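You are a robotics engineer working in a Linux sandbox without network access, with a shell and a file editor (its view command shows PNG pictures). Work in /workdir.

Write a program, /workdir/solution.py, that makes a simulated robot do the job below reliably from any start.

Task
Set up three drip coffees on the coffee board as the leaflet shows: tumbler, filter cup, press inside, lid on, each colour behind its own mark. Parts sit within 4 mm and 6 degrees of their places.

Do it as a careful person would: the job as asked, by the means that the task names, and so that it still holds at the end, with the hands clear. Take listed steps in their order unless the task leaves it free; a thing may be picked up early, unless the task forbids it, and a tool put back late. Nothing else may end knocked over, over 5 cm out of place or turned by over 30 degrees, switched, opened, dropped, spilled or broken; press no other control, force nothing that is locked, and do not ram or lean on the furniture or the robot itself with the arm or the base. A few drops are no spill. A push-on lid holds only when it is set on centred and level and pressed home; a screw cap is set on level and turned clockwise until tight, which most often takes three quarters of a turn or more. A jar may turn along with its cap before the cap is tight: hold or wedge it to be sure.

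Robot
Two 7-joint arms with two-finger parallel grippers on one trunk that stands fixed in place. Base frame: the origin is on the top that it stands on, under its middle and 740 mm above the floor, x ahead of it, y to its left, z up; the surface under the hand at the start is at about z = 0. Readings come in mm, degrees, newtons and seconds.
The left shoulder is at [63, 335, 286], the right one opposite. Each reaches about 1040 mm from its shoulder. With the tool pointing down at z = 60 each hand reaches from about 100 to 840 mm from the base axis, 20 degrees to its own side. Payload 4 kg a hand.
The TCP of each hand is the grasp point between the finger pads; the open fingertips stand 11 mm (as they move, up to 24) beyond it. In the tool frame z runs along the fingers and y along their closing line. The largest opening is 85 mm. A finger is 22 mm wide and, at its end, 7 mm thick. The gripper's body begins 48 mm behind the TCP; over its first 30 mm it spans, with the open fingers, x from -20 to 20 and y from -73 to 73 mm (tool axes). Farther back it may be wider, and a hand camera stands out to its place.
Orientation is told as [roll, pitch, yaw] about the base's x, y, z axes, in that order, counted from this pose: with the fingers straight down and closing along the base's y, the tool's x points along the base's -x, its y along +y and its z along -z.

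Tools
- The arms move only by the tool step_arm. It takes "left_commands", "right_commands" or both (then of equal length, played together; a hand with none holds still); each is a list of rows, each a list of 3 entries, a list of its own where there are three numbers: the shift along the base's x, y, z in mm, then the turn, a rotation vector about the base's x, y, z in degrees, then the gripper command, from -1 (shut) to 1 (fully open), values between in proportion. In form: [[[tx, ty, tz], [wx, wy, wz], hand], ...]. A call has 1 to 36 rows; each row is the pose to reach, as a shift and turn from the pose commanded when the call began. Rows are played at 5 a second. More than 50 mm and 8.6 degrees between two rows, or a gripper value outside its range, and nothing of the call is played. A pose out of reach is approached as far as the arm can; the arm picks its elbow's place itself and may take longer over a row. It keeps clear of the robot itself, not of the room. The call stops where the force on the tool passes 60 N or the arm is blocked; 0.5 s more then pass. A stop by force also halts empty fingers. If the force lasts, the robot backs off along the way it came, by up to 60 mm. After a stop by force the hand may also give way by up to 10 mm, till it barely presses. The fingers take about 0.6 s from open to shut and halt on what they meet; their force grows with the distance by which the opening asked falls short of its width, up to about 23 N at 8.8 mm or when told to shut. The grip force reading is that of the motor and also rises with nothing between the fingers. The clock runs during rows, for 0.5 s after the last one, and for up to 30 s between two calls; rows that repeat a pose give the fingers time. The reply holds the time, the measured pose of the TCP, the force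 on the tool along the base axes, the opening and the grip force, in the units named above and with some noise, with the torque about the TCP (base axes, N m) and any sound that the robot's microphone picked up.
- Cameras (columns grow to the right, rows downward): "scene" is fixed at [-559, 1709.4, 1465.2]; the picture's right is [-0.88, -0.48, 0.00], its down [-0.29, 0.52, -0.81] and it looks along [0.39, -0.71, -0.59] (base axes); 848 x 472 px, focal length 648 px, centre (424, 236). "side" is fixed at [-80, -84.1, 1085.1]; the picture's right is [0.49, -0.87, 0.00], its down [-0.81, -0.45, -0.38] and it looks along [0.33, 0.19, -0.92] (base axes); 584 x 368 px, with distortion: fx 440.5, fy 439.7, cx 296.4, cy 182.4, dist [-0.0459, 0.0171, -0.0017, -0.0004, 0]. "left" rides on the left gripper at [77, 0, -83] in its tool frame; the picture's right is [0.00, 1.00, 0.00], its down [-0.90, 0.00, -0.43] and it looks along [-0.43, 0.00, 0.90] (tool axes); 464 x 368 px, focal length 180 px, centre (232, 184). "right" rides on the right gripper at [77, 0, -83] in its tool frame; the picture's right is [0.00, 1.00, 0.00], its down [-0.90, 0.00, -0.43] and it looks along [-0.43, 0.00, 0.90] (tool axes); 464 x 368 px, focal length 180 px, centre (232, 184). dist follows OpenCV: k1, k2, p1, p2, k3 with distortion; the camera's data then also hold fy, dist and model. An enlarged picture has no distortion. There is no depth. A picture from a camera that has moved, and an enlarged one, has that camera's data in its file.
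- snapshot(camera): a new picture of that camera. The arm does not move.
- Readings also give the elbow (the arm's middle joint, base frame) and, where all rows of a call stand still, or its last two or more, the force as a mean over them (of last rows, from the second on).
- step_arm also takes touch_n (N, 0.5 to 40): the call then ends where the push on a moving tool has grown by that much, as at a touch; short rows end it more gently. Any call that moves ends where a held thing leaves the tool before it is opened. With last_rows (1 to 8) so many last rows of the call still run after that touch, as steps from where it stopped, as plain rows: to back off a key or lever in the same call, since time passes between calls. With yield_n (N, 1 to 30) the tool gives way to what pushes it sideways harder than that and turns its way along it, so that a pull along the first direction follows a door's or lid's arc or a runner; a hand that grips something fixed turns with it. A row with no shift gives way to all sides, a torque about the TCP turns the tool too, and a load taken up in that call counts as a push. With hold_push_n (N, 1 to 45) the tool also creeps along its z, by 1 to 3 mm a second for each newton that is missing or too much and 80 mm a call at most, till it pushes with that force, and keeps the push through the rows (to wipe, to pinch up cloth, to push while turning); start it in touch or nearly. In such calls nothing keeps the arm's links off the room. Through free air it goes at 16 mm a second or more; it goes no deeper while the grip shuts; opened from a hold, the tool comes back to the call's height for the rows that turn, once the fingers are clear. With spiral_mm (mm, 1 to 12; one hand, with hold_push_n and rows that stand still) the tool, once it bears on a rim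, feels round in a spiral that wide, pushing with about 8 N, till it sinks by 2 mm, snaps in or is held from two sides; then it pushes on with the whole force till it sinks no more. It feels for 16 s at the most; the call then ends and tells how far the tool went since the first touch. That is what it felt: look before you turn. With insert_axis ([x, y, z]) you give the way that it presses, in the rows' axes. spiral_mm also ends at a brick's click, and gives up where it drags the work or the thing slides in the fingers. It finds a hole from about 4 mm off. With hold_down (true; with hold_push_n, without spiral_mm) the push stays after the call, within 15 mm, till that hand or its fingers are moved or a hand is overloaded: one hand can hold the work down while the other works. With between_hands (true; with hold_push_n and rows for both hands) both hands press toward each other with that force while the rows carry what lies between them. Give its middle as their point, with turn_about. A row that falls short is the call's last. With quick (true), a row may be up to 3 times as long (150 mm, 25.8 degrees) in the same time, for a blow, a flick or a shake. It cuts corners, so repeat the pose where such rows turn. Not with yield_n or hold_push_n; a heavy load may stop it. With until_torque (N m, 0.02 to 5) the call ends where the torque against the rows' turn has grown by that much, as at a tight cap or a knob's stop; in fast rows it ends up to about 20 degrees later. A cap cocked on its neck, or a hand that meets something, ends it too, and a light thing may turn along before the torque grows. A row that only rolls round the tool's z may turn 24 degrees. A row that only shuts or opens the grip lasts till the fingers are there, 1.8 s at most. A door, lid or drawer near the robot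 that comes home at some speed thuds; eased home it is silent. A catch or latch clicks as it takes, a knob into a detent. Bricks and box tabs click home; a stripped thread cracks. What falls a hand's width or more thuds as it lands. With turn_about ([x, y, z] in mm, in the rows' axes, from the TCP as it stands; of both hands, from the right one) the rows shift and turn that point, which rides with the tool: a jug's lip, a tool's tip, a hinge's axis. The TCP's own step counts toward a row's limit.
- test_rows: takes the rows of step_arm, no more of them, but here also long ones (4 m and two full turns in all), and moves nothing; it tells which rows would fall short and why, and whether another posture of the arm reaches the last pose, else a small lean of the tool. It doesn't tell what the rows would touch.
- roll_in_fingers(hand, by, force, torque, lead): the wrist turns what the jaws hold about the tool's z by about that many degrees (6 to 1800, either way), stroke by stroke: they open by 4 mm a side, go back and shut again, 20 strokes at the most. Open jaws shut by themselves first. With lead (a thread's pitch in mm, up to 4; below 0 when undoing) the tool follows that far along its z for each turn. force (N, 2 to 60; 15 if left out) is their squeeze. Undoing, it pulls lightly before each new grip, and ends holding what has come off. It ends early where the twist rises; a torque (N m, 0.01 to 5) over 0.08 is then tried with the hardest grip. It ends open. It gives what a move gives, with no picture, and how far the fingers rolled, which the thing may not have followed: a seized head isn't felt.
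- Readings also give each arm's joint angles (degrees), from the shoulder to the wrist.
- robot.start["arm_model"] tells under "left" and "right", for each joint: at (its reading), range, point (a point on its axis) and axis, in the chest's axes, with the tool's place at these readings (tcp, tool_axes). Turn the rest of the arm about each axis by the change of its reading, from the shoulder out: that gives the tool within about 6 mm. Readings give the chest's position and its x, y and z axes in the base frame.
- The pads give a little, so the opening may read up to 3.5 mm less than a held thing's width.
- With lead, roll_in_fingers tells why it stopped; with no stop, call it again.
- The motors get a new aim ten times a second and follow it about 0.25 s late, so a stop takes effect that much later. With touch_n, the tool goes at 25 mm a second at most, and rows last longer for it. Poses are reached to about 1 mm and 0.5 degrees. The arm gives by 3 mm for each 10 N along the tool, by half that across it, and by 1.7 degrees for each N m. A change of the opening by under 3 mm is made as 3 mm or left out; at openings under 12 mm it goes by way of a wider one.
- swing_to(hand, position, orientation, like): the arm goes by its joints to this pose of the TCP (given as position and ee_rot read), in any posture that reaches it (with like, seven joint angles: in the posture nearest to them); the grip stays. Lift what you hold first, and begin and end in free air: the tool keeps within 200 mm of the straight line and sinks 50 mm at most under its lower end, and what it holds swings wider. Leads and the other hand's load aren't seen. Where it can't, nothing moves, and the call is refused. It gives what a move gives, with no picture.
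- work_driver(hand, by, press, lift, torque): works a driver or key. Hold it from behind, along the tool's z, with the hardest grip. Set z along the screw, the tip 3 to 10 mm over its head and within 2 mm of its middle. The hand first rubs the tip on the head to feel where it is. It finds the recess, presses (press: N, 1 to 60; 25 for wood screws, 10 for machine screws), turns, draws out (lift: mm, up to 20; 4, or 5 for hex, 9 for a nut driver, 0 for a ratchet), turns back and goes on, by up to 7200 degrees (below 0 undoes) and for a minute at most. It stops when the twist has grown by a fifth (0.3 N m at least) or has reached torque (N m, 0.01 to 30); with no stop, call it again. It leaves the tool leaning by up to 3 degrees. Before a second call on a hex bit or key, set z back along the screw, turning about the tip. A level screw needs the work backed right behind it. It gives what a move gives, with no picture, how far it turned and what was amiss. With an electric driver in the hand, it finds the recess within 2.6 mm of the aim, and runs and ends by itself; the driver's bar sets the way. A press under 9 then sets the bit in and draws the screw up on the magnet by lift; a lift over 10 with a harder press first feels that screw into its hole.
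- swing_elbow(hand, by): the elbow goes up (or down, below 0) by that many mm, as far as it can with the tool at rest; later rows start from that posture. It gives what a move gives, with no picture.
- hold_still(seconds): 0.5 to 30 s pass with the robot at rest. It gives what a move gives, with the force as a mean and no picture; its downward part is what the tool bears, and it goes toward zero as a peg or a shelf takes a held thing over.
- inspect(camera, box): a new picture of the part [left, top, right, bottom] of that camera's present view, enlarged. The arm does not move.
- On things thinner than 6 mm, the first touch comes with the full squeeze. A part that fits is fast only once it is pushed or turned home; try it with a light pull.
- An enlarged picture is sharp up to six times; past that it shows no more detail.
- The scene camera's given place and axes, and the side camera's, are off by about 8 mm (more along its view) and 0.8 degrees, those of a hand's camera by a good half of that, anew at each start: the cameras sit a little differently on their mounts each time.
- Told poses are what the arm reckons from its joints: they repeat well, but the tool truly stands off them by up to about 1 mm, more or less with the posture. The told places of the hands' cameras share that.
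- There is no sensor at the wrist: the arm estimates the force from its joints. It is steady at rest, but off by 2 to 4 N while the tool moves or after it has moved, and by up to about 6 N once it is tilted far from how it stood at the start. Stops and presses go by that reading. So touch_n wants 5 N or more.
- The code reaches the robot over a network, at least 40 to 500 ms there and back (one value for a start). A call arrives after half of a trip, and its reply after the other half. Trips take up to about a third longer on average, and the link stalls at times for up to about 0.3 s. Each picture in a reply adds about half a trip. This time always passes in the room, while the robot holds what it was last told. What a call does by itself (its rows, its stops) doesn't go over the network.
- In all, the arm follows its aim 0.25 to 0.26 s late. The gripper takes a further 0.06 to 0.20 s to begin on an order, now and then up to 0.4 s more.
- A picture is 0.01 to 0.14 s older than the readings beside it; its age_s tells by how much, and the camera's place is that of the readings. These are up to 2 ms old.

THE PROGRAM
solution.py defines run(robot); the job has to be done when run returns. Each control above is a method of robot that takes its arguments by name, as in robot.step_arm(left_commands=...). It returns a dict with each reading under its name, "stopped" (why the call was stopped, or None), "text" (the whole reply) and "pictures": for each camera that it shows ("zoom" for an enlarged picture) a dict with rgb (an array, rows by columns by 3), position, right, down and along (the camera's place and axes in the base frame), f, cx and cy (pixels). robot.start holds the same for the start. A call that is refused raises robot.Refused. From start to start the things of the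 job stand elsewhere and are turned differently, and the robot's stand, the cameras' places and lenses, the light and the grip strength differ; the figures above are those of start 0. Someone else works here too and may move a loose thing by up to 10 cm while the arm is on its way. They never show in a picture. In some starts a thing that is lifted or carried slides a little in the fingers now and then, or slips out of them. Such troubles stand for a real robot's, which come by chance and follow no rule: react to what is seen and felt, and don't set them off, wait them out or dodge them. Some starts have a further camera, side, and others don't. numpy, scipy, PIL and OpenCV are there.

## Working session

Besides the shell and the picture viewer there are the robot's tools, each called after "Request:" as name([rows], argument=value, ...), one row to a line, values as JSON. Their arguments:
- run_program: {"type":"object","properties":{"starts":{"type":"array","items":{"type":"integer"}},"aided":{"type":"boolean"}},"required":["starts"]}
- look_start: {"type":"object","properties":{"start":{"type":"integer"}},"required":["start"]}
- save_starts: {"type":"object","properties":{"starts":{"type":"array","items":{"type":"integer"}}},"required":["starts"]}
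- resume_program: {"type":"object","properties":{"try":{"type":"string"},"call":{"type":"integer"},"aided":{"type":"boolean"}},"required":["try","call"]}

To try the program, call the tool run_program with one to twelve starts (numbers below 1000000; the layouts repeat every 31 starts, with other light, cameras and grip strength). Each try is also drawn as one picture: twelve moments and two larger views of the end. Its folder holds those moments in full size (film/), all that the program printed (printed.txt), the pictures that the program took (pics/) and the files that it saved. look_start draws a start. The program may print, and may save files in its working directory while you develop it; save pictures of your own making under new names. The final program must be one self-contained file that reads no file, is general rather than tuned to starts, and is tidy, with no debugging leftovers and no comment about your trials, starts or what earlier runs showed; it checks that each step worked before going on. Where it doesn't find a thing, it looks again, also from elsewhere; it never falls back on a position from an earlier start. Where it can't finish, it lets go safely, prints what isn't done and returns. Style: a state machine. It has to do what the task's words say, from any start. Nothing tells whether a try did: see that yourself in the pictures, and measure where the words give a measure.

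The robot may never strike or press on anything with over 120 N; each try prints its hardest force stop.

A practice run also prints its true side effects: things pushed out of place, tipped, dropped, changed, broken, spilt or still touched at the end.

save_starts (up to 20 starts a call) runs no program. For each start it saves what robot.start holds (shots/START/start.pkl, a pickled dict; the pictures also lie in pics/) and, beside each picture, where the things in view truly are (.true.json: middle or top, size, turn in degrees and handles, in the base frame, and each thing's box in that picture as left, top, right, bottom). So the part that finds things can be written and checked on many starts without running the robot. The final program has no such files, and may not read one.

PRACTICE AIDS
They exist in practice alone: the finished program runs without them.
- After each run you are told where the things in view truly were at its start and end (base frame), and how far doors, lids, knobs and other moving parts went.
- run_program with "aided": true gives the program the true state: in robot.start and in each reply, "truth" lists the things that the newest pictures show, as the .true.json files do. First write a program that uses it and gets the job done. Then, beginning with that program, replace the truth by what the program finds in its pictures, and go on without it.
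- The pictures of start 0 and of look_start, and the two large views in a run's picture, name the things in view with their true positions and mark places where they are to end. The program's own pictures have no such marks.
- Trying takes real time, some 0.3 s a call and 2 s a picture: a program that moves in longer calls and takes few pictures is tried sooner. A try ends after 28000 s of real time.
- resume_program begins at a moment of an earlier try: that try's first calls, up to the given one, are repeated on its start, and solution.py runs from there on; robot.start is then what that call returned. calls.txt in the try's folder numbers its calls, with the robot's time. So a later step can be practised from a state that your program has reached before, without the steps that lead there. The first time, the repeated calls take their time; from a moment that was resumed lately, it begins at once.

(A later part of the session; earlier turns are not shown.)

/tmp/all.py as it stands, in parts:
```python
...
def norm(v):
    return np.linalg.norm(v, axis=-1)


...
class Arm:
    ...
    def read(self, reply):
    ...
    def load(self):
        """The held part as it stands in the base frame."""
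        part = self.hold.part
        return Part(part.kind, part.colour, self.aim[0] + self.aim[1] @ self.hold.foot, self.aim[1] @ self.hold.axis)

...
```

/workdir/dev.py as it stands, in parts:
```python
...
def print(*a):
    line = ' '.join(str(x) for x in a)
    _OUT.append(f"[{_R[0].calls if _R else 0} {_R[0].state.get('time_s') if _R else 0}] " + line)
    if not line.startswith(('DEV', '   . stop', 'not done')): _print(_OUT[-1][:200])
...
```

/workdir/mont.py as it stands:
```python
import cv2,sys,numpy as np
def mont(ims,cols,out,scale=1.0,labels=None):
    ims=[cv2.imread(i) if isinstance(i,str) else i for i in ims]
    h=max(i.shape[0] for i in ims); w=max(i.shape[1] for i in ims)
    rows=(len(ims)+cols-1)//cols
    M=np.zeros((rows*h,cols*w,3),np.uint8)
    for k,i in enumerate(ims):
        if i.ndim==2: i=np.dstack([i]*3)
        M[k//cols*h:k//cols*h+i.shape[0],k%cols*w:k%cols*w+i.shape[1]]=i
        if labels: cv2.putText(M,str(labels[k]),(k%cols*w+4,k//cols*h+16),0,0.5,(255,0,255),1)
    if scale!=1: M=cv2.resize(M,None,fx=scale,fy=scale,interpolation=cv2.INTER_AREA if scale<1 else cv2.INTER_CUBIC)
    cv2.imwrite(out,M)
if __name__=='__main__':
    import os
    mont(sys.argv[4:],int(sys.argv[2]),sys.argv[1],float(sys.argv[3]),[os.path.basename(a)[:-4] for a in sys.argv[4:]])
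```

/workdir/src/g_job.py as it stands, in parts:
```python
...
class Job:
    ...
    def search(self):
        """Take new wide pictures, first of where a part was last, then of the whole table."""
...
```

```bash
cd /workdir && cat runs/018_start102/dev.txt | cut -c1-200 | head -170; cat lib.py pic.py
```

```text
[40 61.1] DEV calibrate left [-6.59, 2.81, -1.09, 0.08, 0.22, -0.77] [251.5 171.6  -3.7] [1.0, 0.93, 0.86, 0.94] ['silver', 'gold', 'red']
[63 99.7] DEV calibrate right [-0.43, 1.86, 5.86, 0.23, 0.11, 0.48] [252.1 170.1  -4.1] [0.99, 0.98, 1.0, 1.0] ['silver', 'gold', 'red']
[73 122.5] DEV blob [145. 420.  12.] ('press', array([140.8, 423.7,   0. ]))
[74 122.5] DEV blob [255. 540.  12.] ('press', array([250.1, 544.2,   0. ]))
[75 122.5] DEV blob [250. 375.  12.] ('press', array([250.1, 379.3,   0. ]))
[78 128.1] DEV blob [415. 575.  12.] ('tumbler', array([418.1, 560.3,   0. ]))
[79 128.1] DEV blob [390. 465.  12.] ('tumbler', array([399.4, 460.6,   0. ]))
[82 132.9] DEV blob [340. 320.  12.] ('tumbler', array([346.9, 331.7,   0. ]))
[85 137.2] DEV blob [135.  25.  12.] ('gold lid', array([130.7,  29.1,   0. ]))
[90 143.4] DEV blob [320.  30.  12.] ('red cup', array([320.7,  32.2,   0. ]))
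[99 159.1] DEV blob [ 450. -190.   12.] ('silver cup', array([ 452.1, -199.3,    0. ]))
[103 164.4] DEV blob [150. -70.  12.] ('red lid', array([145.9, -68.9,   0. ]))
[106 168.3] DEV blob [ 380. -340.   12.] ('gold cup', array([ 379.3, -348.4,    0. ]))
[107 168.3] DEV blob [ 390. -405.   12.] None
[110 172.1] DEV blob [ 390. -405.   12.] None
[113 175.3] DEV blob [ 235. -305.   12.] ('silver lid', array([ 234.3, -307.8,    0. ]))
[122 191.6] DEV take tumbler left [346.8 331.2   0. ] [ 0.3 -0.1  0. ] 0.67 [-0.   0.2 -0.4]
[123 193.5] DEV grip tumbler 57.4 [1.5 0.  1.5]
[127 196.1] DEV drop tumbler carry [134.  209.8 139.7] 0.0
[127 201.9]    . stop 127 201.9 INJECTED: the held thing left the tool [134.0, 209.8, 139.7] [145.6, -564.5, 360.8] []
[127 201.9] carry: the tumbler left the fingers
[129 205.6] the tumbler is not where it was
[134 210.8] DEV inspect [-1.4  1.6  0.5] 0.98
[142 221.1] DEV blob [190. 345.  12.] None
[147 229.8] DEV blob [190. 345.  12.] None
[155 244.1] DEV blob [ 25. -80.  12.] None
[159 249.1] DEV blob [ 25. -80.  12.] None
[171 268.0] DEV stray tumbler [190. 345.   0.] [188.2 310.8  29.1] 87 0.85
[176 279.5] DEV lies tumbler left [ 190.7  320.1  121.6 -102.   -47.3] 40.0 0.91
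[178 285.9] DEV grip tumbler 54.8 [-1.1 -0.3  0.3]
[184 301.5]    . stop 184 301.5 stopped in row 17 (left hand): the force on the tool changed by as much as was asked; the commanded pose now l [151.9, 659.7, 56.1] [145.5, -563.8, 360.0] []
[192 314.8] DEV take tumbler left [397.8 459.8   0. ] [0.4 0.3 0. ] 0.7 [ 0.3  0.4 -0.3]
[193 316.7] DEV grip tumbler 55.5 [0.2 0.6 0.5]
[198 326.2] DEV hold tumbler [ 0.4 -0.  -0.3] -0.1 0.88
[198 326.2] DEV board [1.1 1.7 0. ] 1.0
[200 328.8] DEV hold tumbler [ 0.2 -0.3 -0.1] -0.1 0.86
[202 333.5]    . stop 202 333.5 stopped in row 11 (left hand): the force on the tool changed by as much as was asked; the commanded pose now l [147.3, 187.1, 72.9] [145.5, -563.8, 359.9] []
[202 333.5] DEV down tumbler [ 0.3  0.2 -0.8] [-0.1 -0.7 -0.1] [-0.1  1.5  1.3]
[209 343.8] DEV seat tumbler [-0.6 -0.1  0.6] 0.2 1.0
[216 356.5] DEV take tumbler left [418.  559.9   0. ] [0. 0. 0.] 0.8 [0.4 0.2 0.2]
[217 358.4] DEV grip tumbler 57.4 [ 0.6 -0.2  0.1]
[221 365.6] DEV hold tumbler [ 0.3 -0.  -0.2] -0.1 0.85
[221 365.6] DEV board [-0.4 -1.5 -0. ] 0.97
[223 368.5] DEV hold tumbler [ 0.1 -0.1 -0.1] -0.0 0.93
[225 373.1]    . stop 225 373.1 stopped in row 11 (left hand): the force on the tool changed by as much as was asked; the commanded pose now l [251.8, 179.5, 73.2] [145.5, -563.8, 360.0] []
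[225 373.1] DEV down tumbler [-0.4 -0.1 -0.1] [-0.2 -0.1 -0.3] [ 0.5  0.8 -0.6]
[228 376.9] DEV seat tumbler [-0.1  0.5  0.4] 0.2 0.92
[240 396.4] DEV take tumbler left [131.7 662.5   0. ] [-0.1  0.3  0. ] 0.9 [ 0.4 -0.6 -0.7]
[241 397.9] DEV grip tumbler 57.4 [0.2 0.3 1.4]
[248 410.7] DEV hold tumbler [0.1 0.2 0.3] -0.1 0.84
[248 410.7] DEV board [-0. -1.  0.] 0.88
[250 413.3] DEV hold tumbler [ 0.  0. -0.] -0.0 0.88
[252 418.0]    . stop 252 418.0 stopped in row 11 (left hand): the force on the tool changed by as much as was asked; the commanded pose now l [355.9, 171.9, 72.8] [145.5, -563.8, 360.0] []
[252 418.0] DEV down tumbler [-0.2  0.2 -0.2] [-0.8 -0.6 -0.4] [0.9 0.8 1.7]
[255 421.7] DEV seat tumbler [-1.  -0.2  0.5] 0.3 0.9
[261 430.5] DEV take red cup left [320.5  32.5   0. ] [-0.2  0.1  0. ] 0.98 [-0.1 -0.1 -0.1]
[262 432.6] DEV grip red cup 55.5 [-0.2  0.1  1.3]
[268 440.1] DEV drop red cup carry [297.5 187.3 173.9] 0.0
[268 443.8]    . stop 268 443.8 INJECTED: the held thing left the tool [297.5, 187.3, 173.9] [145.5, -563.8, 359.9] []
[268 443.8] carry: the red cup left the fingers
[270 446.1]    . stop 270 446.1 stopped in row 3 (left hand): the held thing left the tool; the commanded pose is now the measured one [297.0, 187.3, 192.5] [145.5, -563.8, 360.0] []
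[270 446.1] the red cup is not where it was
[276 451.9] DEV seat tumbler [-0.2  2.4  0.3] 0.3 1.0
[280 455.9] DEV seat tumbler [0.1 1.8 0.8] 0.3 1.0
[283 458.4] DEV seat tumbler [-0.4 -0.6  1.2] 0.3 1.0
[292 468.2] DEV blob [350. 345.  12.] None
[296 474.2] DEV blob [350. 345.  12.] None
[304 487.0] DEV blob [ 465. -260.   12.] None
[308 491.2] DEV blob [ 465. -260.   12.] None
[319 505.9] DEV stray cup [350. 345.   0.] [352.8 346.8  35.3] 103 0.86
[323 514.4] DEV lies red cup left [ 357.4  356.7  115.8 -114.3  -38.8] 64.0 0.89
[325 520.3] DEV grip red cup 57.0 [0.1 1.4 0.6]
[329 530.4]    . stop 329 530.4 stopped in row 14 (left hand): the force on the tool changed by as much as was asked; the commanded pose now l [371.1, 474.8, 59.0] [145.2, -564.2, 359.8] []
[338 546.5] DEV take red cup left [374.4 460.6   0. ] [-0.1  0.1  0. ] 0.99 [-0.1 -0.1  0.5]
[339 548.6] DEV grip red cup 55.1 [0.  0.8 0.7]
[344 556.5] DEV hold red cup [0.2 0.  0.3] -0.1 0.96
[344 556.5] DEV under tumbler [0.1 0.2 0. ] [-0.9  0.   0. ] 0.99
[346 559.1] DEV hold red cup [ 0.2 -0.1 -0.2] -0.1 0.97
[348 563.7]    . stop 348 563.7 stopped in row 12 (left hand): the force on the tool changed by as much as was asked; the commanded pose now l [355.5, 171.7, 134.0] [145.2, -564.2, 359.7] []
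[348 563.7] DEV down red cup [ 0.6 -0.2  0.4] [ 0.1 -0.7 -0.3] [0.1 0.7 0.9]
[351 567.5] DEV seat red cup [ 0.2 -0.5 -0.9] 0.2 0.98
[360 584.6] DEV take silver cup right [ 451.7 -199.3    0. ] [-0.1 -0.4  0. ] 1.0 [-0.2 -0.2 -0.4]
[361 586.6] DEV grip silver cup 56.2 [-0.2 -0.9  1. ]
[365 594.4] DEV hold silver cup [-0.4  0.1  0.6] -0.1 0.9
[365 594.4] DEV under tumbler [0.9 0.6 0. ] [0.4 0.4 0. ] 1.0
[367 597.2] DEV hold silver cup [ 0.   0.1 -0.1] 0.0 0.95
[369 602.1] DEV down silver cup [ 0.2  0.6 -0.1] [ 0.3  0.7 -0.1] [ 0.1 -0.1  4. ]
[372 606.3] DEV seat silver cup [ 0.1  0.5 -1. ] 0.2 0.99
[378 617.5] DEV take gold cup right [ 378.9 -348.4    0. ] [-0.2 -0.1  0. ] 1.0 [-0.1 -0.1 -0.2]
[379 619.5] DEV grip gold cup 55.1 [0.6 0.4 0.3]
[383 627.9] DEV hold gold cup [-0.3  0.1  0.3] -0.1 0.99
[383 627.9] DEV under tumbler [ 0.8 -0.6  0. ] [ 0.7 -0.2  0. ] 1.0
[385 630.5] DEV hold gold cup [ 0.1  0.  -0. ] -0.0 0.99
[387 635.3]    . stop 387 635.3 stopped in row 13 (right hand): the force on the tool changed by as much as was asked; the commanded pose now  [184.8, 546.5, 359.5] [252.7, 180.0, 133.8] []
[387 635.3] DEV down gold cup [0.  0.1 0.3] [0.1 1.  0.1] [ 0.5 -0.5  0. ]
[390 639.1] DEV seat gold cup [-0.   0.8 -0.9] 0.2 0.99
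[400 657.1] DEV take press left [248.6 378.2   0. ] [-0.2 -0.   0. ] 0.98 [0.4 0.3 0.7]
[401 658.6] DEV grip press 14.4 [0.5 0.  0.7]
[405 664.5] DEV hold press [ 0.   0.2 -0.3] 0.0 0.92
[405 664.5] DEV under red cup [0.4 0.8 0. ] [-0.3  0.3  0. ] 0.88
[407 666.9] DEV hold press [-0.2 -0.1  0.2] 0.0 0.88
[409 672.7]    . stop 409 672.7 stopped in row 11 (left hand): the force on the tool changed by as much as was asked; the commanded pose now l [359.0, 170.8, 155.8] [145.3, -564.9, 360.4] []
[409 672.7] DEV down press [ 0.8 -0.3  0.3] [-0.3 -0.3 -0.5] [0.1 0.  1.4]
[412 676.6] DEV seat press [ 0.2  0.  -0.4] 0.2 0.96
[418 685.8] DEV take press left [251.2 541.7   0. ] [-0.1  0.   0. ] 0.99 [ 0.1 -0.  -0.3]
[419 687.8] DEV grip press 14.4 [0.2 0.4 0.3]
[423 695.3] DEV hold press [0.1 0.  0.2] 0.0 0.79
[423 695.3] DEV under silver cup [-0.2  2.8  0. ] [0.2 3.8 0. ] 0.96
[425 697.5] DEV hold press [-0.1  0.   0.1] 0.0 0.64
[427 703.6]    . stop 427 703.6 stopped in row 11 (left hand): the force on the tool changed by as much as was asked; the commanded pose now l [148.4, 186.1, 154.7] [145.3, -564.9, 360.4] []
[427 703.6] DEV down press [ 0.  -0.2  0.5] [ 0.3 -0.5 -1. ] [0.6 0.5 0.9]
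[430 708.1] DEV seat press [ 0.  -0.3 -1.2] 0.2 0.99
[436 718.5] DEV take press left [139.9 422.5   0. ] [ 0.1 -0.2  0. ] 1.0 [ 0.1  0.4 -0. ]
[437 720.0] DEV grip press 14.4 [0.3 0.1 0.4]
[441 724.9] DEV hold press [ 0.2  0.2 -0.5] 0.0 0.97
[443 726.8] DEV hold press [ 0.1 -0.  -0.1] 0.0 0.97
[445 731.5]    . stop 445 731.5 stopped in row 11 (left hand): the force on the tool changed by as much as was asked; the commanded pose now l [227.5, 624.1, 43.9] [145.3, -564.8, 360.4] []
[445 731.5] DEV down press [-0.1 -0.1 -0.4] [-0.1 -0.5  0.4] [-0.1  0.7  1. ]
[453 742.4] DEV take press left [221.7 619.6   0. ] [-0.1  0.1  0. ] 0.98 [ 0.1  0.2 -0.4]
[454 744.0] DEV grip press 14.4 [ 0.5 -0.2  0.5]
[458 751.6] DEV hold press [0.  0.2 0.5] 0.0 0.86
[458 751.6] DEV under gold cup [-1.2  2.4  0. ] [-0.5  3.   0. ] 0.84
[460 754.1] DEV hold press [ 0. -0. -0.] 0.0 0.87
[462 760.0]    . stop 462 760.0 stopped in row 12 (left hand): the force on the tool changed by as much as was asked; the commanded pose now l [252.0, 181.8, 154.8] [145.3, -564.9, 360.4] []
[462 760.0] DEV down press [-0.2 -0.8  0.2] [ 0.4 -0.2 -1.2] [0.6 0.9 0.1]
[465 763.9] DEV seat press [ 0.7  1.1 -0.7] 0.5 0.85
[471 772.8] DEV take gold lid left [129.8  29.    0. ] [-0.2 -0.1  0. ] 0.84 [-0.4  0.4 -0.2]
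[472 774.4] DEV grip gold lid 16.6 [ 0.7 -0.2  0.2]
[476 780.2] DEV hold gold lid [ 0.1 -0.3 -0.4] 0.0 0.88
[476 780.2] DEV under gold cup [ 0.1 -0.9  0. ] [-0.4  2.1  0. ] 0.95
[478 782.7] DEV hold gold lid [-0.6  0.2  0.7] -0.0 0.81
[480 787.3]    . stop 480 787.3 stopped in row 11 (left hand): the force on the tool changed by as much as was asked; the commanded pose now l [253.7, 182.2, 185.0] [145.3, -564.9, 360.4] []
[480 787.3] DEV down gold lid [-0.8 -0.5 -0.8] [-0.3 -0.3 -0.2] [0.3 0.9 0.5]
[483 791.0] DEV seat gold lid [ 0.1 -0.1 -0. ] 0.1 0.96
[492 806.9] DEV take red lid right [145.9 -69.2   0. ] [0.1 0.2 0. ] 0.97 [ 0.2 -0.  -0.7]
[493 808.9] DEV grip red lid 16.3 [ 0.6 -0.1  0.9]
[498 812.1] DEV drop red lid carry [312.4 156.4 223. ] 0.0
[498 818.0]    . stop 498 818.0 INJECTED: the held thing left the tool [184.8, 545.4, 359.7] [312.4, 156.4, 223.0] []
[498 818.0] carry: the red lid left the fingers
[500 821.7] the red lid is not where it was
[510 837.7] DEV seat press [ 0.4 -0.8 -1. ] 0.2 1.0
[515 843.6] DEV seat gold lid [-1.1  1.4  6.8] 0.7 0.74
[519 847.3] DEV seat gold lid [ 1.4  0.1 -0.3] 0.2 0.96
[520 847.3] DEV seat press [ 2.   0.2 -0.7] 0.2 0.96
[531 860.7] DEV blob [275.  45.  12.] ('red lid', array([272.7,  43.5,   0. ]))
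[537 871.0] DEV take red lid left [272.   43.5   0. ] [0.1 0.2 0. ] 0.99 [ 0.4 -0.3 -0. ]
[538 872.4] DEV grip red lid 16.6 [-0.1 -0.6  0.3]
[542 879.8] DEV hold red lid [-0.2  0.2  0.4] 0.0 1.0
[542 879.8] DEV under red cup [0.3 0.2 0. ] [-0.   0.5  0. ] 0.83
[544 882.4] DEV hold red lid [-0.2  0.  -0. ] 0.0 0.88
[546 887.0]    . stop 546 887.0 stopped in row 12 (left hand): the force on the tool changed by as much as was asked; the commanded pose now l [357.5, 171.9, 185.1] [146.0, -565.0, 360.4] []
[546 887.0] DEV down red lid [-0.2 -0.5 -0. ] [ 0.  -0.5 -0.7] [ 0.4 -0.1  1.4]
[549 891.4] DEV seat red lid [ 0.3  0.1 -0.2] 0.5 0.91
[558 907.1] DEV take silver lid right [ 234.2 -308.     0. ] [-0.2 -0.2  0. ] 0.99 [-0.5 -0.5 -0.1]
[559 908.6] DEV grip silver lid 16.6 [0.5 0.9 0.6]
[564 918.0] DEV hold silver lid [-0.4  0.2  0.2] -0.0 0.98
[564 918.0] DEV under silver cup [ 0.9 -2.7  0. ] [1.1 1.1 0. ] 0.97
[566 920.5] DEV hold silver lid [-0.1 -0.1  0.2] -0.0 1.0
[568 925.2]    . stop 568 925.2 stopped in row 12 (right hand): the force on the tool changed by as much as was asked; the commanded pose now  [185.2, 545.4, 360.5] [152.8, 190.1, 185.4] []
[568 925.2] DEV down silver lid [ 0.4 -0.3  0.2] [ 0.3  0.8 -0.3] [-0.4 -0.4  0.1]
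[579 945.5] DEV seat silver lid [-0.7  2.9  0.1] 1.5 0.79
[581 945.5] DEV seat silver lid [-0.8  2.9  0.2] 1.5 0.78
[585 950.4] DEV seat gold lid [1.1 1.6 3.5] 1.3 0.82
[588 953.2] DEV seat gold lid [ 1.   0.2 -0.6] 0.1 0.94
[589 953.2] DEV seat red lid [ 2.4  0.1 -0.9] 0.4 0.93
[594 960.2] three drip coffees are set up
[594 960.2] dev: calls 594 pictures 137 robot time 960.2 cpu 76
import pickle,json,glob,time,sys,os
from mont import mont
_src=''.join(open(f'/workdir/src/{n}.py').read() for n in('a_head','b_arm','c_room','d_view','e_find','f_fit','f_g_fallen') if os.path.exists(f'/workdir/src/{n}.py'))
exec(compile(_src,'/tmp/all.py','exec')); open('/tmp/all.py','w').write(_src)
np.set_printoptions(precision=1,suppress=True,linewidth=170)
class Rb: pass
def load(run):
    L=pickle.load(open(f'/workdir/runs/{run}/log.pkl','rb'))
    rb=Rb(); rb.start=L[0]['st']; arms=[Arm(rb,'left'),Arm(rb,'right')]
    V=[]
    for l in L[1:]:
        if l['camera'] not in('left','right'): continue
        for a in arms: a.read(l['st'])
        pic=dict(l['pic']); pic['rgb']=cv2.imdecode(pic['png'],1)
        v=View(pic,arms[l['camera']=='right'],arms); v.log=l; V.append(v)
    return arms,V,L
def truth_of(L):
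    T={}
    for l in L[:9]:
        for t in l['truth'] or []: T[(t['name'],tuple(t['centre']))]=t
    return list(T.values())
def bgr(v): return v.rgb[...,::-1].astype('u1').copy()

def draw(v,P,col=(255,0,255),im=None,hide=()):
    im=bgr(v) if im is None else im
    ok=v.sees(P,hide)
    for u in v.project(P[ok]): cv2.circle(im,tuple(np.int32((u-.5)*16)),8,col,-1,cv2.LINE_AA,4)
    return im
from lib import *
run=sys.argv[1]; calls=[int(c) for c in sys.argv[2].split(',')]; word=sys.argv[3] if len(sys.argv)>3 else None
arms,V,L=load(run); ims=[]
for c in calls:
    v=min(V,key=lambda v:abs(v.log['call']-c)); im=bgr(v); cv2.putText(im,f"{v.log['call']} {v.log['tag'][:40]}",(4,360),0,.45,(255,255,255)); ims.append(im)
    if word: print(v.log['call'],[(t['centre'],t['tilt']) for t in v.log['truth'] or [] if word in t['name']])
mont(ims,min(4,len(ims)),'v/a.png',.9 if len(ims)>3 else 1.1)
```

```bash
cd /workdir && cat > bias.py <<'EOF'
import pickle,sys,glob,re,numpy as np
from scipy.spatial.transform import Rotation
np.set_printoptions(precision=2,suppress=True,linewidth=170)
Z={'tumbler':51,'cup':117,'press':127,'lid':159}; PAR={'cup':'tumbler','press':'cup','lid':'cup'}
rows=[]
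for run in sys.argv[1:]:
    try: L=pickle.load(open(f'{run}/log.pkl','rb'))
    except Exception: continue
    b=None
    for l in L:
        for t in l['truth'] or []:
            if 'board' in t['name']: b=t
    if b is None: continue
    a=np.radians(b['yaw']); R=np.array([[np.cos(a),-np.sin(a)],[np.sin(a),np.cos(a)]]); S=[np.array(b['centre'][:2])+R@[x,8] for x in(-105,0,105)]
    last={}; pend=None
    for l in L[1:]:
        now={}
        for t in l['truth'] or []:
            for k,z in Z.items():
                for i,s in enumerate(S):
                    if k in t['name'] and abs(t['centre'][2]-z)<2 and np.linalg.norm(t['centre'][:2]-s)<9: now[k,i]=np.array(t['centre'][:2])-s
        if 'set_down' in l['tag'] and l['holds']:
            arm=l['camera']; k=l['holds'][arm][0]; pos=np.array(l['st'][arm+'_position']); rot=l['st'][arm+'_ee_rot']
            axes=Rotation.from_euler('xyz',rot,degrees=True).as_matrix()@np.diag([-1,1,-1.])
            foot=pos+axes@l['holds'][arm][1]
            i=int(np.argmin([np.linalg.norm(foot[:2]-s) for s in S]))
            tt=[t for t in l['truth'] if k in t['name'] and np.linalg.norm(t['centre'][:2]-foot[:2])<8]
            if np.linalg.norm(foot[:2]-S[i])<8 and tt:
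                tt=max(tt,key=lambda t:t['centre'][2])
                pend=dict(run=run[5:],arm=arm,k=k,i=i,yaw=rot[2],axes=axes,told=foot[:2]-S[i],over=np.array(tt['centre'][:2])-S[i],par=(now.get((PAR[k],i),last.get((PAR[k],i))) if k in PAR else np.zeros(2)))
        elif pend and (pend['k'],pend['i']) in now and 'verify' in l['tag']:
            pend['end']=now[pend['k'],pend['i']]; pend['par2']=now.get((PAR.get(pend['k']),pend['i']),pend['par'])
            if pend['par'] is not None: rows.append(pend)
            pend=None
        last.update(now)
pickle.dump(rows,open('/tmp/bias.pkl','wb'))
for k in Z:
  for arm in('left','right'):
    r=[q for q in rows if q['k']==k and q['arm']==arm]
    if not r: continue
    def st(f):
        e=np.array([f(q) for q in r]); return f"{e.mean(0)}±{e.std(0)}"
    def tool(q,v):
        y=q['axes'][:2,1]; return np.array([v[0]*y[1]-v[1]*y[0],v@y])
    print(k,arm,len(r),'end-par',st(lambda q:q['end']-q['par']),'tool',st(lambda q:tool(q,q['end']-q['par'])))
    print('      over-par',st(lambda q:q['over']-q['par']),'end-over',st(lambda q:q['end']-q['over']),'over-told',st(lambda q:q['over']-q['told']),'par moved',st(lambda q:q['par2']-q['par']))
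EOF
python bias.py runs/01[0-8]_*
```

```text
tumbler left 35 end-par [-0.04 -0.06]±[0.59 0.74] tool [ 0.06 -0.03]±[0.65 0.68]
      over-par [-0.04  0.23]±[0.75 0.72] end-over [ 0.   -0.29]±[0.63 0.81] over-told [-0.08  0.21]±[0.53 0.53] par moved [0. 0.]±[0. 0.]
cup left 1 end-par [1. 0.]±[0. 0.] tool [-0.97 -0.26]±[0. 0.]
      over-par [1. 0.]±[0. 0.] end-over [0. 0.]±[0. 0.] over-told [ 2.06 -1.03]±[0. 0.] par moved [0. 0.]±[0. 0.]
cup right 27 end-par [0.07 0.59]±[0.6  0.56] tool [-0.7  -0.22]±[0.49 0.52]
      over-par [0.04 0.52]±[0.69 0.74] end-over [0.04 0.07]±[0.69 0.6 ] over-told [0.22 0.12]±[0.53 0.76] par moved [0.   0.04]±[0.   0.19]
press left 30 end-par [-1.37  0.63]±[2.54 1.45] tool [0.07 0.31]±[1.91 2.66]
      over-par [-0.1 -0.5]±[0.65 0.76] end-over [-1.27  1.13]±[2.39 1.87] over-told [ 0.26 -0.19]±[0.57 0.68] par moved [ 0.2  -0.07]±[0.48 0.36]
press right 3 end-par [0.33 0.67]±[0.47 0.94] tool [-0.11 -0.48]±[0.57 1.05]
      over-par [0.   0.67]±[0.82 0.47] end-over [0.33 0.  ]±[0.94 0.82] over-told [0.08 0.46]±[0.62 0.15] par moved [0.67 0.33]±[0.47 0.94]
lid left 3 end-par [0.   0.33]±[0.   0.94] tool [-0.1  -0.24]±[0.57 0.78]
      over-par [-0.33  0.  ]±[0.47 0.  ] end-over [0.33 0.33]±[0.47 0.94] over-told [ 0.98 -0.58]±[0.62 0.26] par moved [0. 0.]±[0. 0.]
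lid right 20 end-par [0.2  0.25]±[0.51 0.62] tool [-0.36  0.07]±[0.63 0.47]
      over-par [-0.05 -0.15]±[0.5  0.79] end-over [0.25 0.4 ]±[0.54 0.66] over-told [-0.19 -0.2 ]±[0.77 0.92] par moved [0.1  0.05]±[0.3  0.22]
```

```bash
cd /workdir && python - <<'EOF'
import pickle,numpy as np
np.set_printoptions(precision=1,suppress=True,linewidth=170)
rows=pickle.load(open('/tmp/bias.pkl','rb'))
for q in rows:
    if q['k']in('press',): print(q['run'],q['arm'],q['i'],round(q['yaw']),'par',q['par'],'told',q['told'],'over',q['over'],'end',q['end'],q['par2'])
EOF
python finalerr.py runs/01[0-8]_* | tail -30
```

```text
013_start27 left 0 120 par [0.7 0.3] told [0.3 0.2] over [1.7 0.3] end [ 1.7 -0.7] [0.7 0.3]
013_start27 right 2 -150 par [0.1 0.6] told [-0.6  1.4] over [0.1 1.6] end [1.1 0.6] [1.1 1.6]
013_start27 left 1 135 par [ 0.4 -0.6] told [-0.5 -1.1] over [ 0.4 -0.6] end [ 1.4 -1.6] [ 1.4 -1.6]
016_start28 right 0 165 par [0.1 0.2] told [-1.2  0.7] over [-0.9  1.2] end [0.1 2.2] [0.1 1.2]
016_start28 left 2 105 par [-1.2  0.4] told [-0.7  1.2] over [-1.2  0.4] end [0.8 0.4] [-0.2  0.4]
016_start28 left 1 90 par [-2.1  0.8] told [-1.7  0.8] over [-2.1 -0.2] end [-2.1 -0.2] [-2.1 -0.2]
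016_start30 left 2 120 par [0.2 0.4] told [ 0.7 -0.6] over [1.2 0.4] end [1.2 0.4] [1.2 0.4]
016_start30 left 1 150 par [1.6 0. ] told [ 1.5 -1.3] over [1.6 0. ] end [ 1.6 -1. ] [1.6 0. ]
016_start30 left 0 135 par [-0.1 -0.4] told [-0.4 -1.5] over [-0.1 -0.4] end [ 0.9 -0.4] [ 0.9 -0.4]
018_start101 right 2 150 par [-0.   1.3] told [1.7 0.7] over [1.  1.3] end [-0.   1.3] [1.  0.3]
018_start101 left 0 135 par [0.4 2. ] told [0.4 2.5] over [0.4 2. ] end [0.4 1. ] [-0.6  2. ]
018_start101 left 1 135 par [-0.3  0.2] told [ 0.1 -0.1] over [-0.3 -0.8] end [0.7 0.2] [0.7 0.2]
018_start102 left 2 150 par [0.7 0.3] told [-0.7  1.4] over [0.7 0.3] end [0.7 1.3] [0.7 0.3]
018_start102 left 0 105 par [0.2 1.7] told [-0.9  3.2] over [0.2 1.7] end [0.2 1.7] [0.2 1.7]
018_start102 left 1 135 par [0.4 2. ] told [-1.9  2.7] over [-0.6  2. ] end [0.4 4. ] [0.4 2. ]
018_start103 left 2 120 par [-0.9  1.5] told [-1.2  1. ] over [-0.9  1.5] end [0.1 1.5] [0.1 1.5]
018_start103 left 1 120 par [1.1 0.5] told [0.  1.4] over [0.1 1.5] end [1.1 0.5] [1.1 0.5]
018_start103 left 0 150 par [0.2 0.4] told [0.5 1. ] over [1.2 1.4] end [0.2 1.4] [0.2 1.4]
018_start104 left 2 75 par [0.2 1.3] told [0.3 0.6] over [0.2 0.3] end [0.2 0.3] [0.2 1.3]
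018_start104 left 0 120 par [-0.7 -1.3] told [-1.2 -2.3] over [-1.7 -2.3] end [-1.7 -1.3] [-0.7 -1.3]
018_start104 left 1 135 par [0.3 1. ] told [0.  0.4] over [ 0.3 -0. ] end [ 0.3 -0. ] [0.3 1. ]
018_start105 left 2 135 par [-0.1  0.4] told [-0.8 -0.1] over [-0.1 -0.6] end [ 0.9 -0.6] [0.9 0.4]
018_start105 left 0 150 par [ 1.3 -0.3] told [-0.1 -0.7] over [-0.7 -0.3] end [-4.7  2.7] [ 1.3 -0.3]
018_start105 left 0 90 par [ 1.3 -0.3] told [ 0.1 -1.4] over [ 0.3 -2.3] end [-4.7  2.7] [ 1.3 -0.3]
018_start105 left 0 -150 par [ 1.3 -0.3] told [ 0.8 -0.5] over [ 0.3 -0.3] end [-3.7  1.7] [ 1.3 -0.3]
018_start105 left 0 90 par [ 1.3 -0.3] told [ 0.8 -0.5] over [ 1.3 -1.3] end [-3.7  2.7] [ 1.3 -0.3]
018_start105 left 0 60 par [ 1.3 -0.3] told [ 1.3 -0.3] over [ 1.3 -1.3] end [-2.7  1.7] [ 1.3 -0.3]
018_start105 left 0 -135 par [ 1.3 -0.3] told [ 1.2 -1. ] over [ 1.3 -1.3] end [-2.7  1.7] [ 1.3 -0.3]
018_start105 left 0 45 par [ 1.3 -0.3] told [ 1.3 -1.3] over [ 1.3 -2.3] end [-2.7  1.7] [ 1.3 -0.3]
018_start105 left 0 30 par [ 1.3 -0.3] told [ 1.5 -1. ] over [ 1.3 -1.3] end [-2.7  1.7] [ 1.3 -0.3]
018_start105 left 0 -120 par [ 1.3 -0.3] told [ 2.4 -2. ] over [ 2.3 -2.3] end [-3.7  2.7] [ 1.3 -0.3]
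018_start105 left 0 30 par [ 2.3 -0.3] told [ 2.4 -1.2] over [ 2.3 -1.3] end [-2.7  1.7] [ 2.3 -0.3]
018_start105 left 1 150 par [0.6 0.6] told [-0.3  0.3] over [0.6 0.6] end [-0.4 -0.4] [ 0.6 -0.4]
010_start1 worst ('press', 1) 2.7 tilt 0 [array([-0.3,  1.3]), array([-0.3,  2.3]), array([-1.3,  2.3]), array([-0.3,  1.3])]
010_start13 worst ('press', 2) 2.2 tilt 0 
010_start2 worst ('press', 0) 1.6 tilt 0 
010_start20 worst ('tumbler', 2) 2.0 tilt 0 
010_start26 worst ('cup', 0) 2.7 tilt 0 [array([ 1.3, -0.7]), array([2.3, 1.3]), array([2.3, 0.3]), array([1.3, 1.3])]
010_start4 worst ('lid', 1) 3.0 tilt 0 [array([ 0. , -1.3]), array([-1. , -2.3]), array([ 0. , -2.3]), array([-2. , -2.3])]
010_start9 worst ('press', 1) 3.2 tilt 0 [array([1.4, 1. ]), array([2.4, 1. ]), array([2.4, 2. ]), array([2.4, 1. ])]
011_start10 worst ('lid', 1) 2.6 tilt 0 [array([-0.9,  0.5]), array([-0.9,  1.5]), array([-0.9,  1.5]), array([-0.9,  2.5])]
011_start11 worst ('press', 0) 1.7 tilt 0 
011_start12 worst ('press', 0) 1.9 tilt 0 
011_start14 worst ('lid', 0) 3.1 tilt 0 [array([0.3, 0.8]), array([0.3, 1.8]), array([0.3, 1.8]), array([1.3, 2.8])]
011_start15 worst ('press', 0) 3.0 tilt 0 [array([-0.4,  0.9]), array([0.6, 1.9]), array([0.6, 2.9]), array([0.6, 2.9])]
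011_start16 worst ('press', 0) 2.0 tilt 0 
011_start22 worst ('press', 0) 2.3 tilt 0 
011_start3 worst ('cup', 2) 2.2 tilt 0 
011_start5 worst ('press', 2) 2.6 tilt 0 [array([-0.6,  1. ]), array([-1.6,  1. ]), array([-2.6, -0. ]), array([-1.6,  1. ])]
011_start6 worst ('lid', 2) 1.8 tilt 0 
011_start7 worst ('lid', 1) 3.2 tilt 0 [array([ 0.2, -0.9]), array([1.2, 0.1]), array([1.2, 1.1]), array([3.2, 0.1])]
011_start8 worst ('press', 1) 2.3 tilt 0 
012_start17 worst ('press', 0) 2.1 tilt 0 
012_start18 worst ('cup', 2) 1.4 tilt 0 
012_start24 worst ('lid', 2) 2.9 tilt 0 [array([0.4, 0.7]), array([1.4, 1.7]), array([1.4, 0.7]), array([2.4, 1.7])]
013_start27 worst ('cup', 1) 2.1 tilt 0 Traceback (most recent call last):
  File "/workdir/finalerr.py", line 6, in <module>
    L=pickle.load(open(f'{run}/log.pkl','rb')); last={}; b=None
                  ~~~~^^^^^^^^^^^^^^^^^^^^^^^
FileNotFoundError: [Errno 2] No such file or directory: 'runs/014_start27/log.pkl'
```

```bash
cd /workdir && cat > downs.py <<'EOF'
import sys,re,os,numpy as np
np.set_printoptions(precision=2,suppress=True,linewidth=170)
R=[]
for run in sys.argv[1:]:
    f=f'{run}/dev.txt'
    if not os.path.exists(f): f=f'{run}/printed.txt'
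    if not os.path.exists(f): continue
    ls=open(f).read().split('\n')
    for a,b in zip(ls,ls[1:]):
        if 'DEV down' in b and '. stop' in a and 'force on the tool changed' in a:
            arm='left' if '(left hand)' in a else 'right'
            P=[np.array(eval(x)) for x in re.findall(r'\[-?[\d.]+, -?[\d.]+, -?[\d.]+\]',a)]
            p=P[arm=='right']
            v=[np.array(x.split(),float) for x in re.findall(r'\[([-\d. ]+)\]',b)[1:]]
            k=re.search(r'(tumbler|cup|press|lid)',b).group(1)
            if abs(v[1][2])>2.5: continue
            d=p[:2]-[63,335 if arm=='left' else -335]; r=np.linalg.norm(d); d/=r; t=np.array([-d[1],d[0]])
            R.append((arm,k,r,v[0][:2]@d,v[0][:2]@t,v[1][:2]@d,v[1][:2]@t))
for arm in('left','right'):
    for k in('tumbler','cup','press','lid'):
        e=np.array([r[2:] for r in R if r[0]==arm and r[1]==k])
        if len(e): print(arm,k,len(e),'r, over rad/tan, down rad/tan',e.mean(0),e.std(0))
EOF
python downs.py runs/01[0-8]_*
```

```text
left tumbler 106 r, over rad/tan, down rad/tan [357.76   0.08   0.02   0.2   -0.1 ] [104.44   0.43   0.33   0.56   0.48]
left cup 2 r, over rad/tan, down rad/tan [335.61   0.42   0.06   0.1   -0.69] [0.62 0.2  0.05 0.33 0.13]
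left press 86 r, over rad/tan, down rad/tan [343.33  -0.    -0.06   0.29   0.12] [91.42  0.42  0.38  0.55  0.49]
left lid 5 r, over rad/tan, down rad/tan [250.57  -0.2   -0.1    0.28  -0.6 ] [45.52  0.21  0.57  0.25  0.22]
right tumbler 1 r, over rad/tan, down rad/tan [368.99  -0.3   -0.75   0.41   0.12] [0. 0. 0. 0. 0.]
right cup 90 r, over rad/tan, down rad/tan [422.31   0.05   0.04   0.41  -0.08] [101.59   0.41   0.4    0.5    0.49]
right press 20 r, over rad/tan, down rad/tan [404.97  -0.08   0.04   0.36   0.03] [80.08  0.36  0.38  0.47  0.45]
right lid 78 r, over rad/tan, down rad/tan [423.38  -0.07  -0.03   0.38  -0.07] [106.33   0.6    0.41   0.48   0.51]
```

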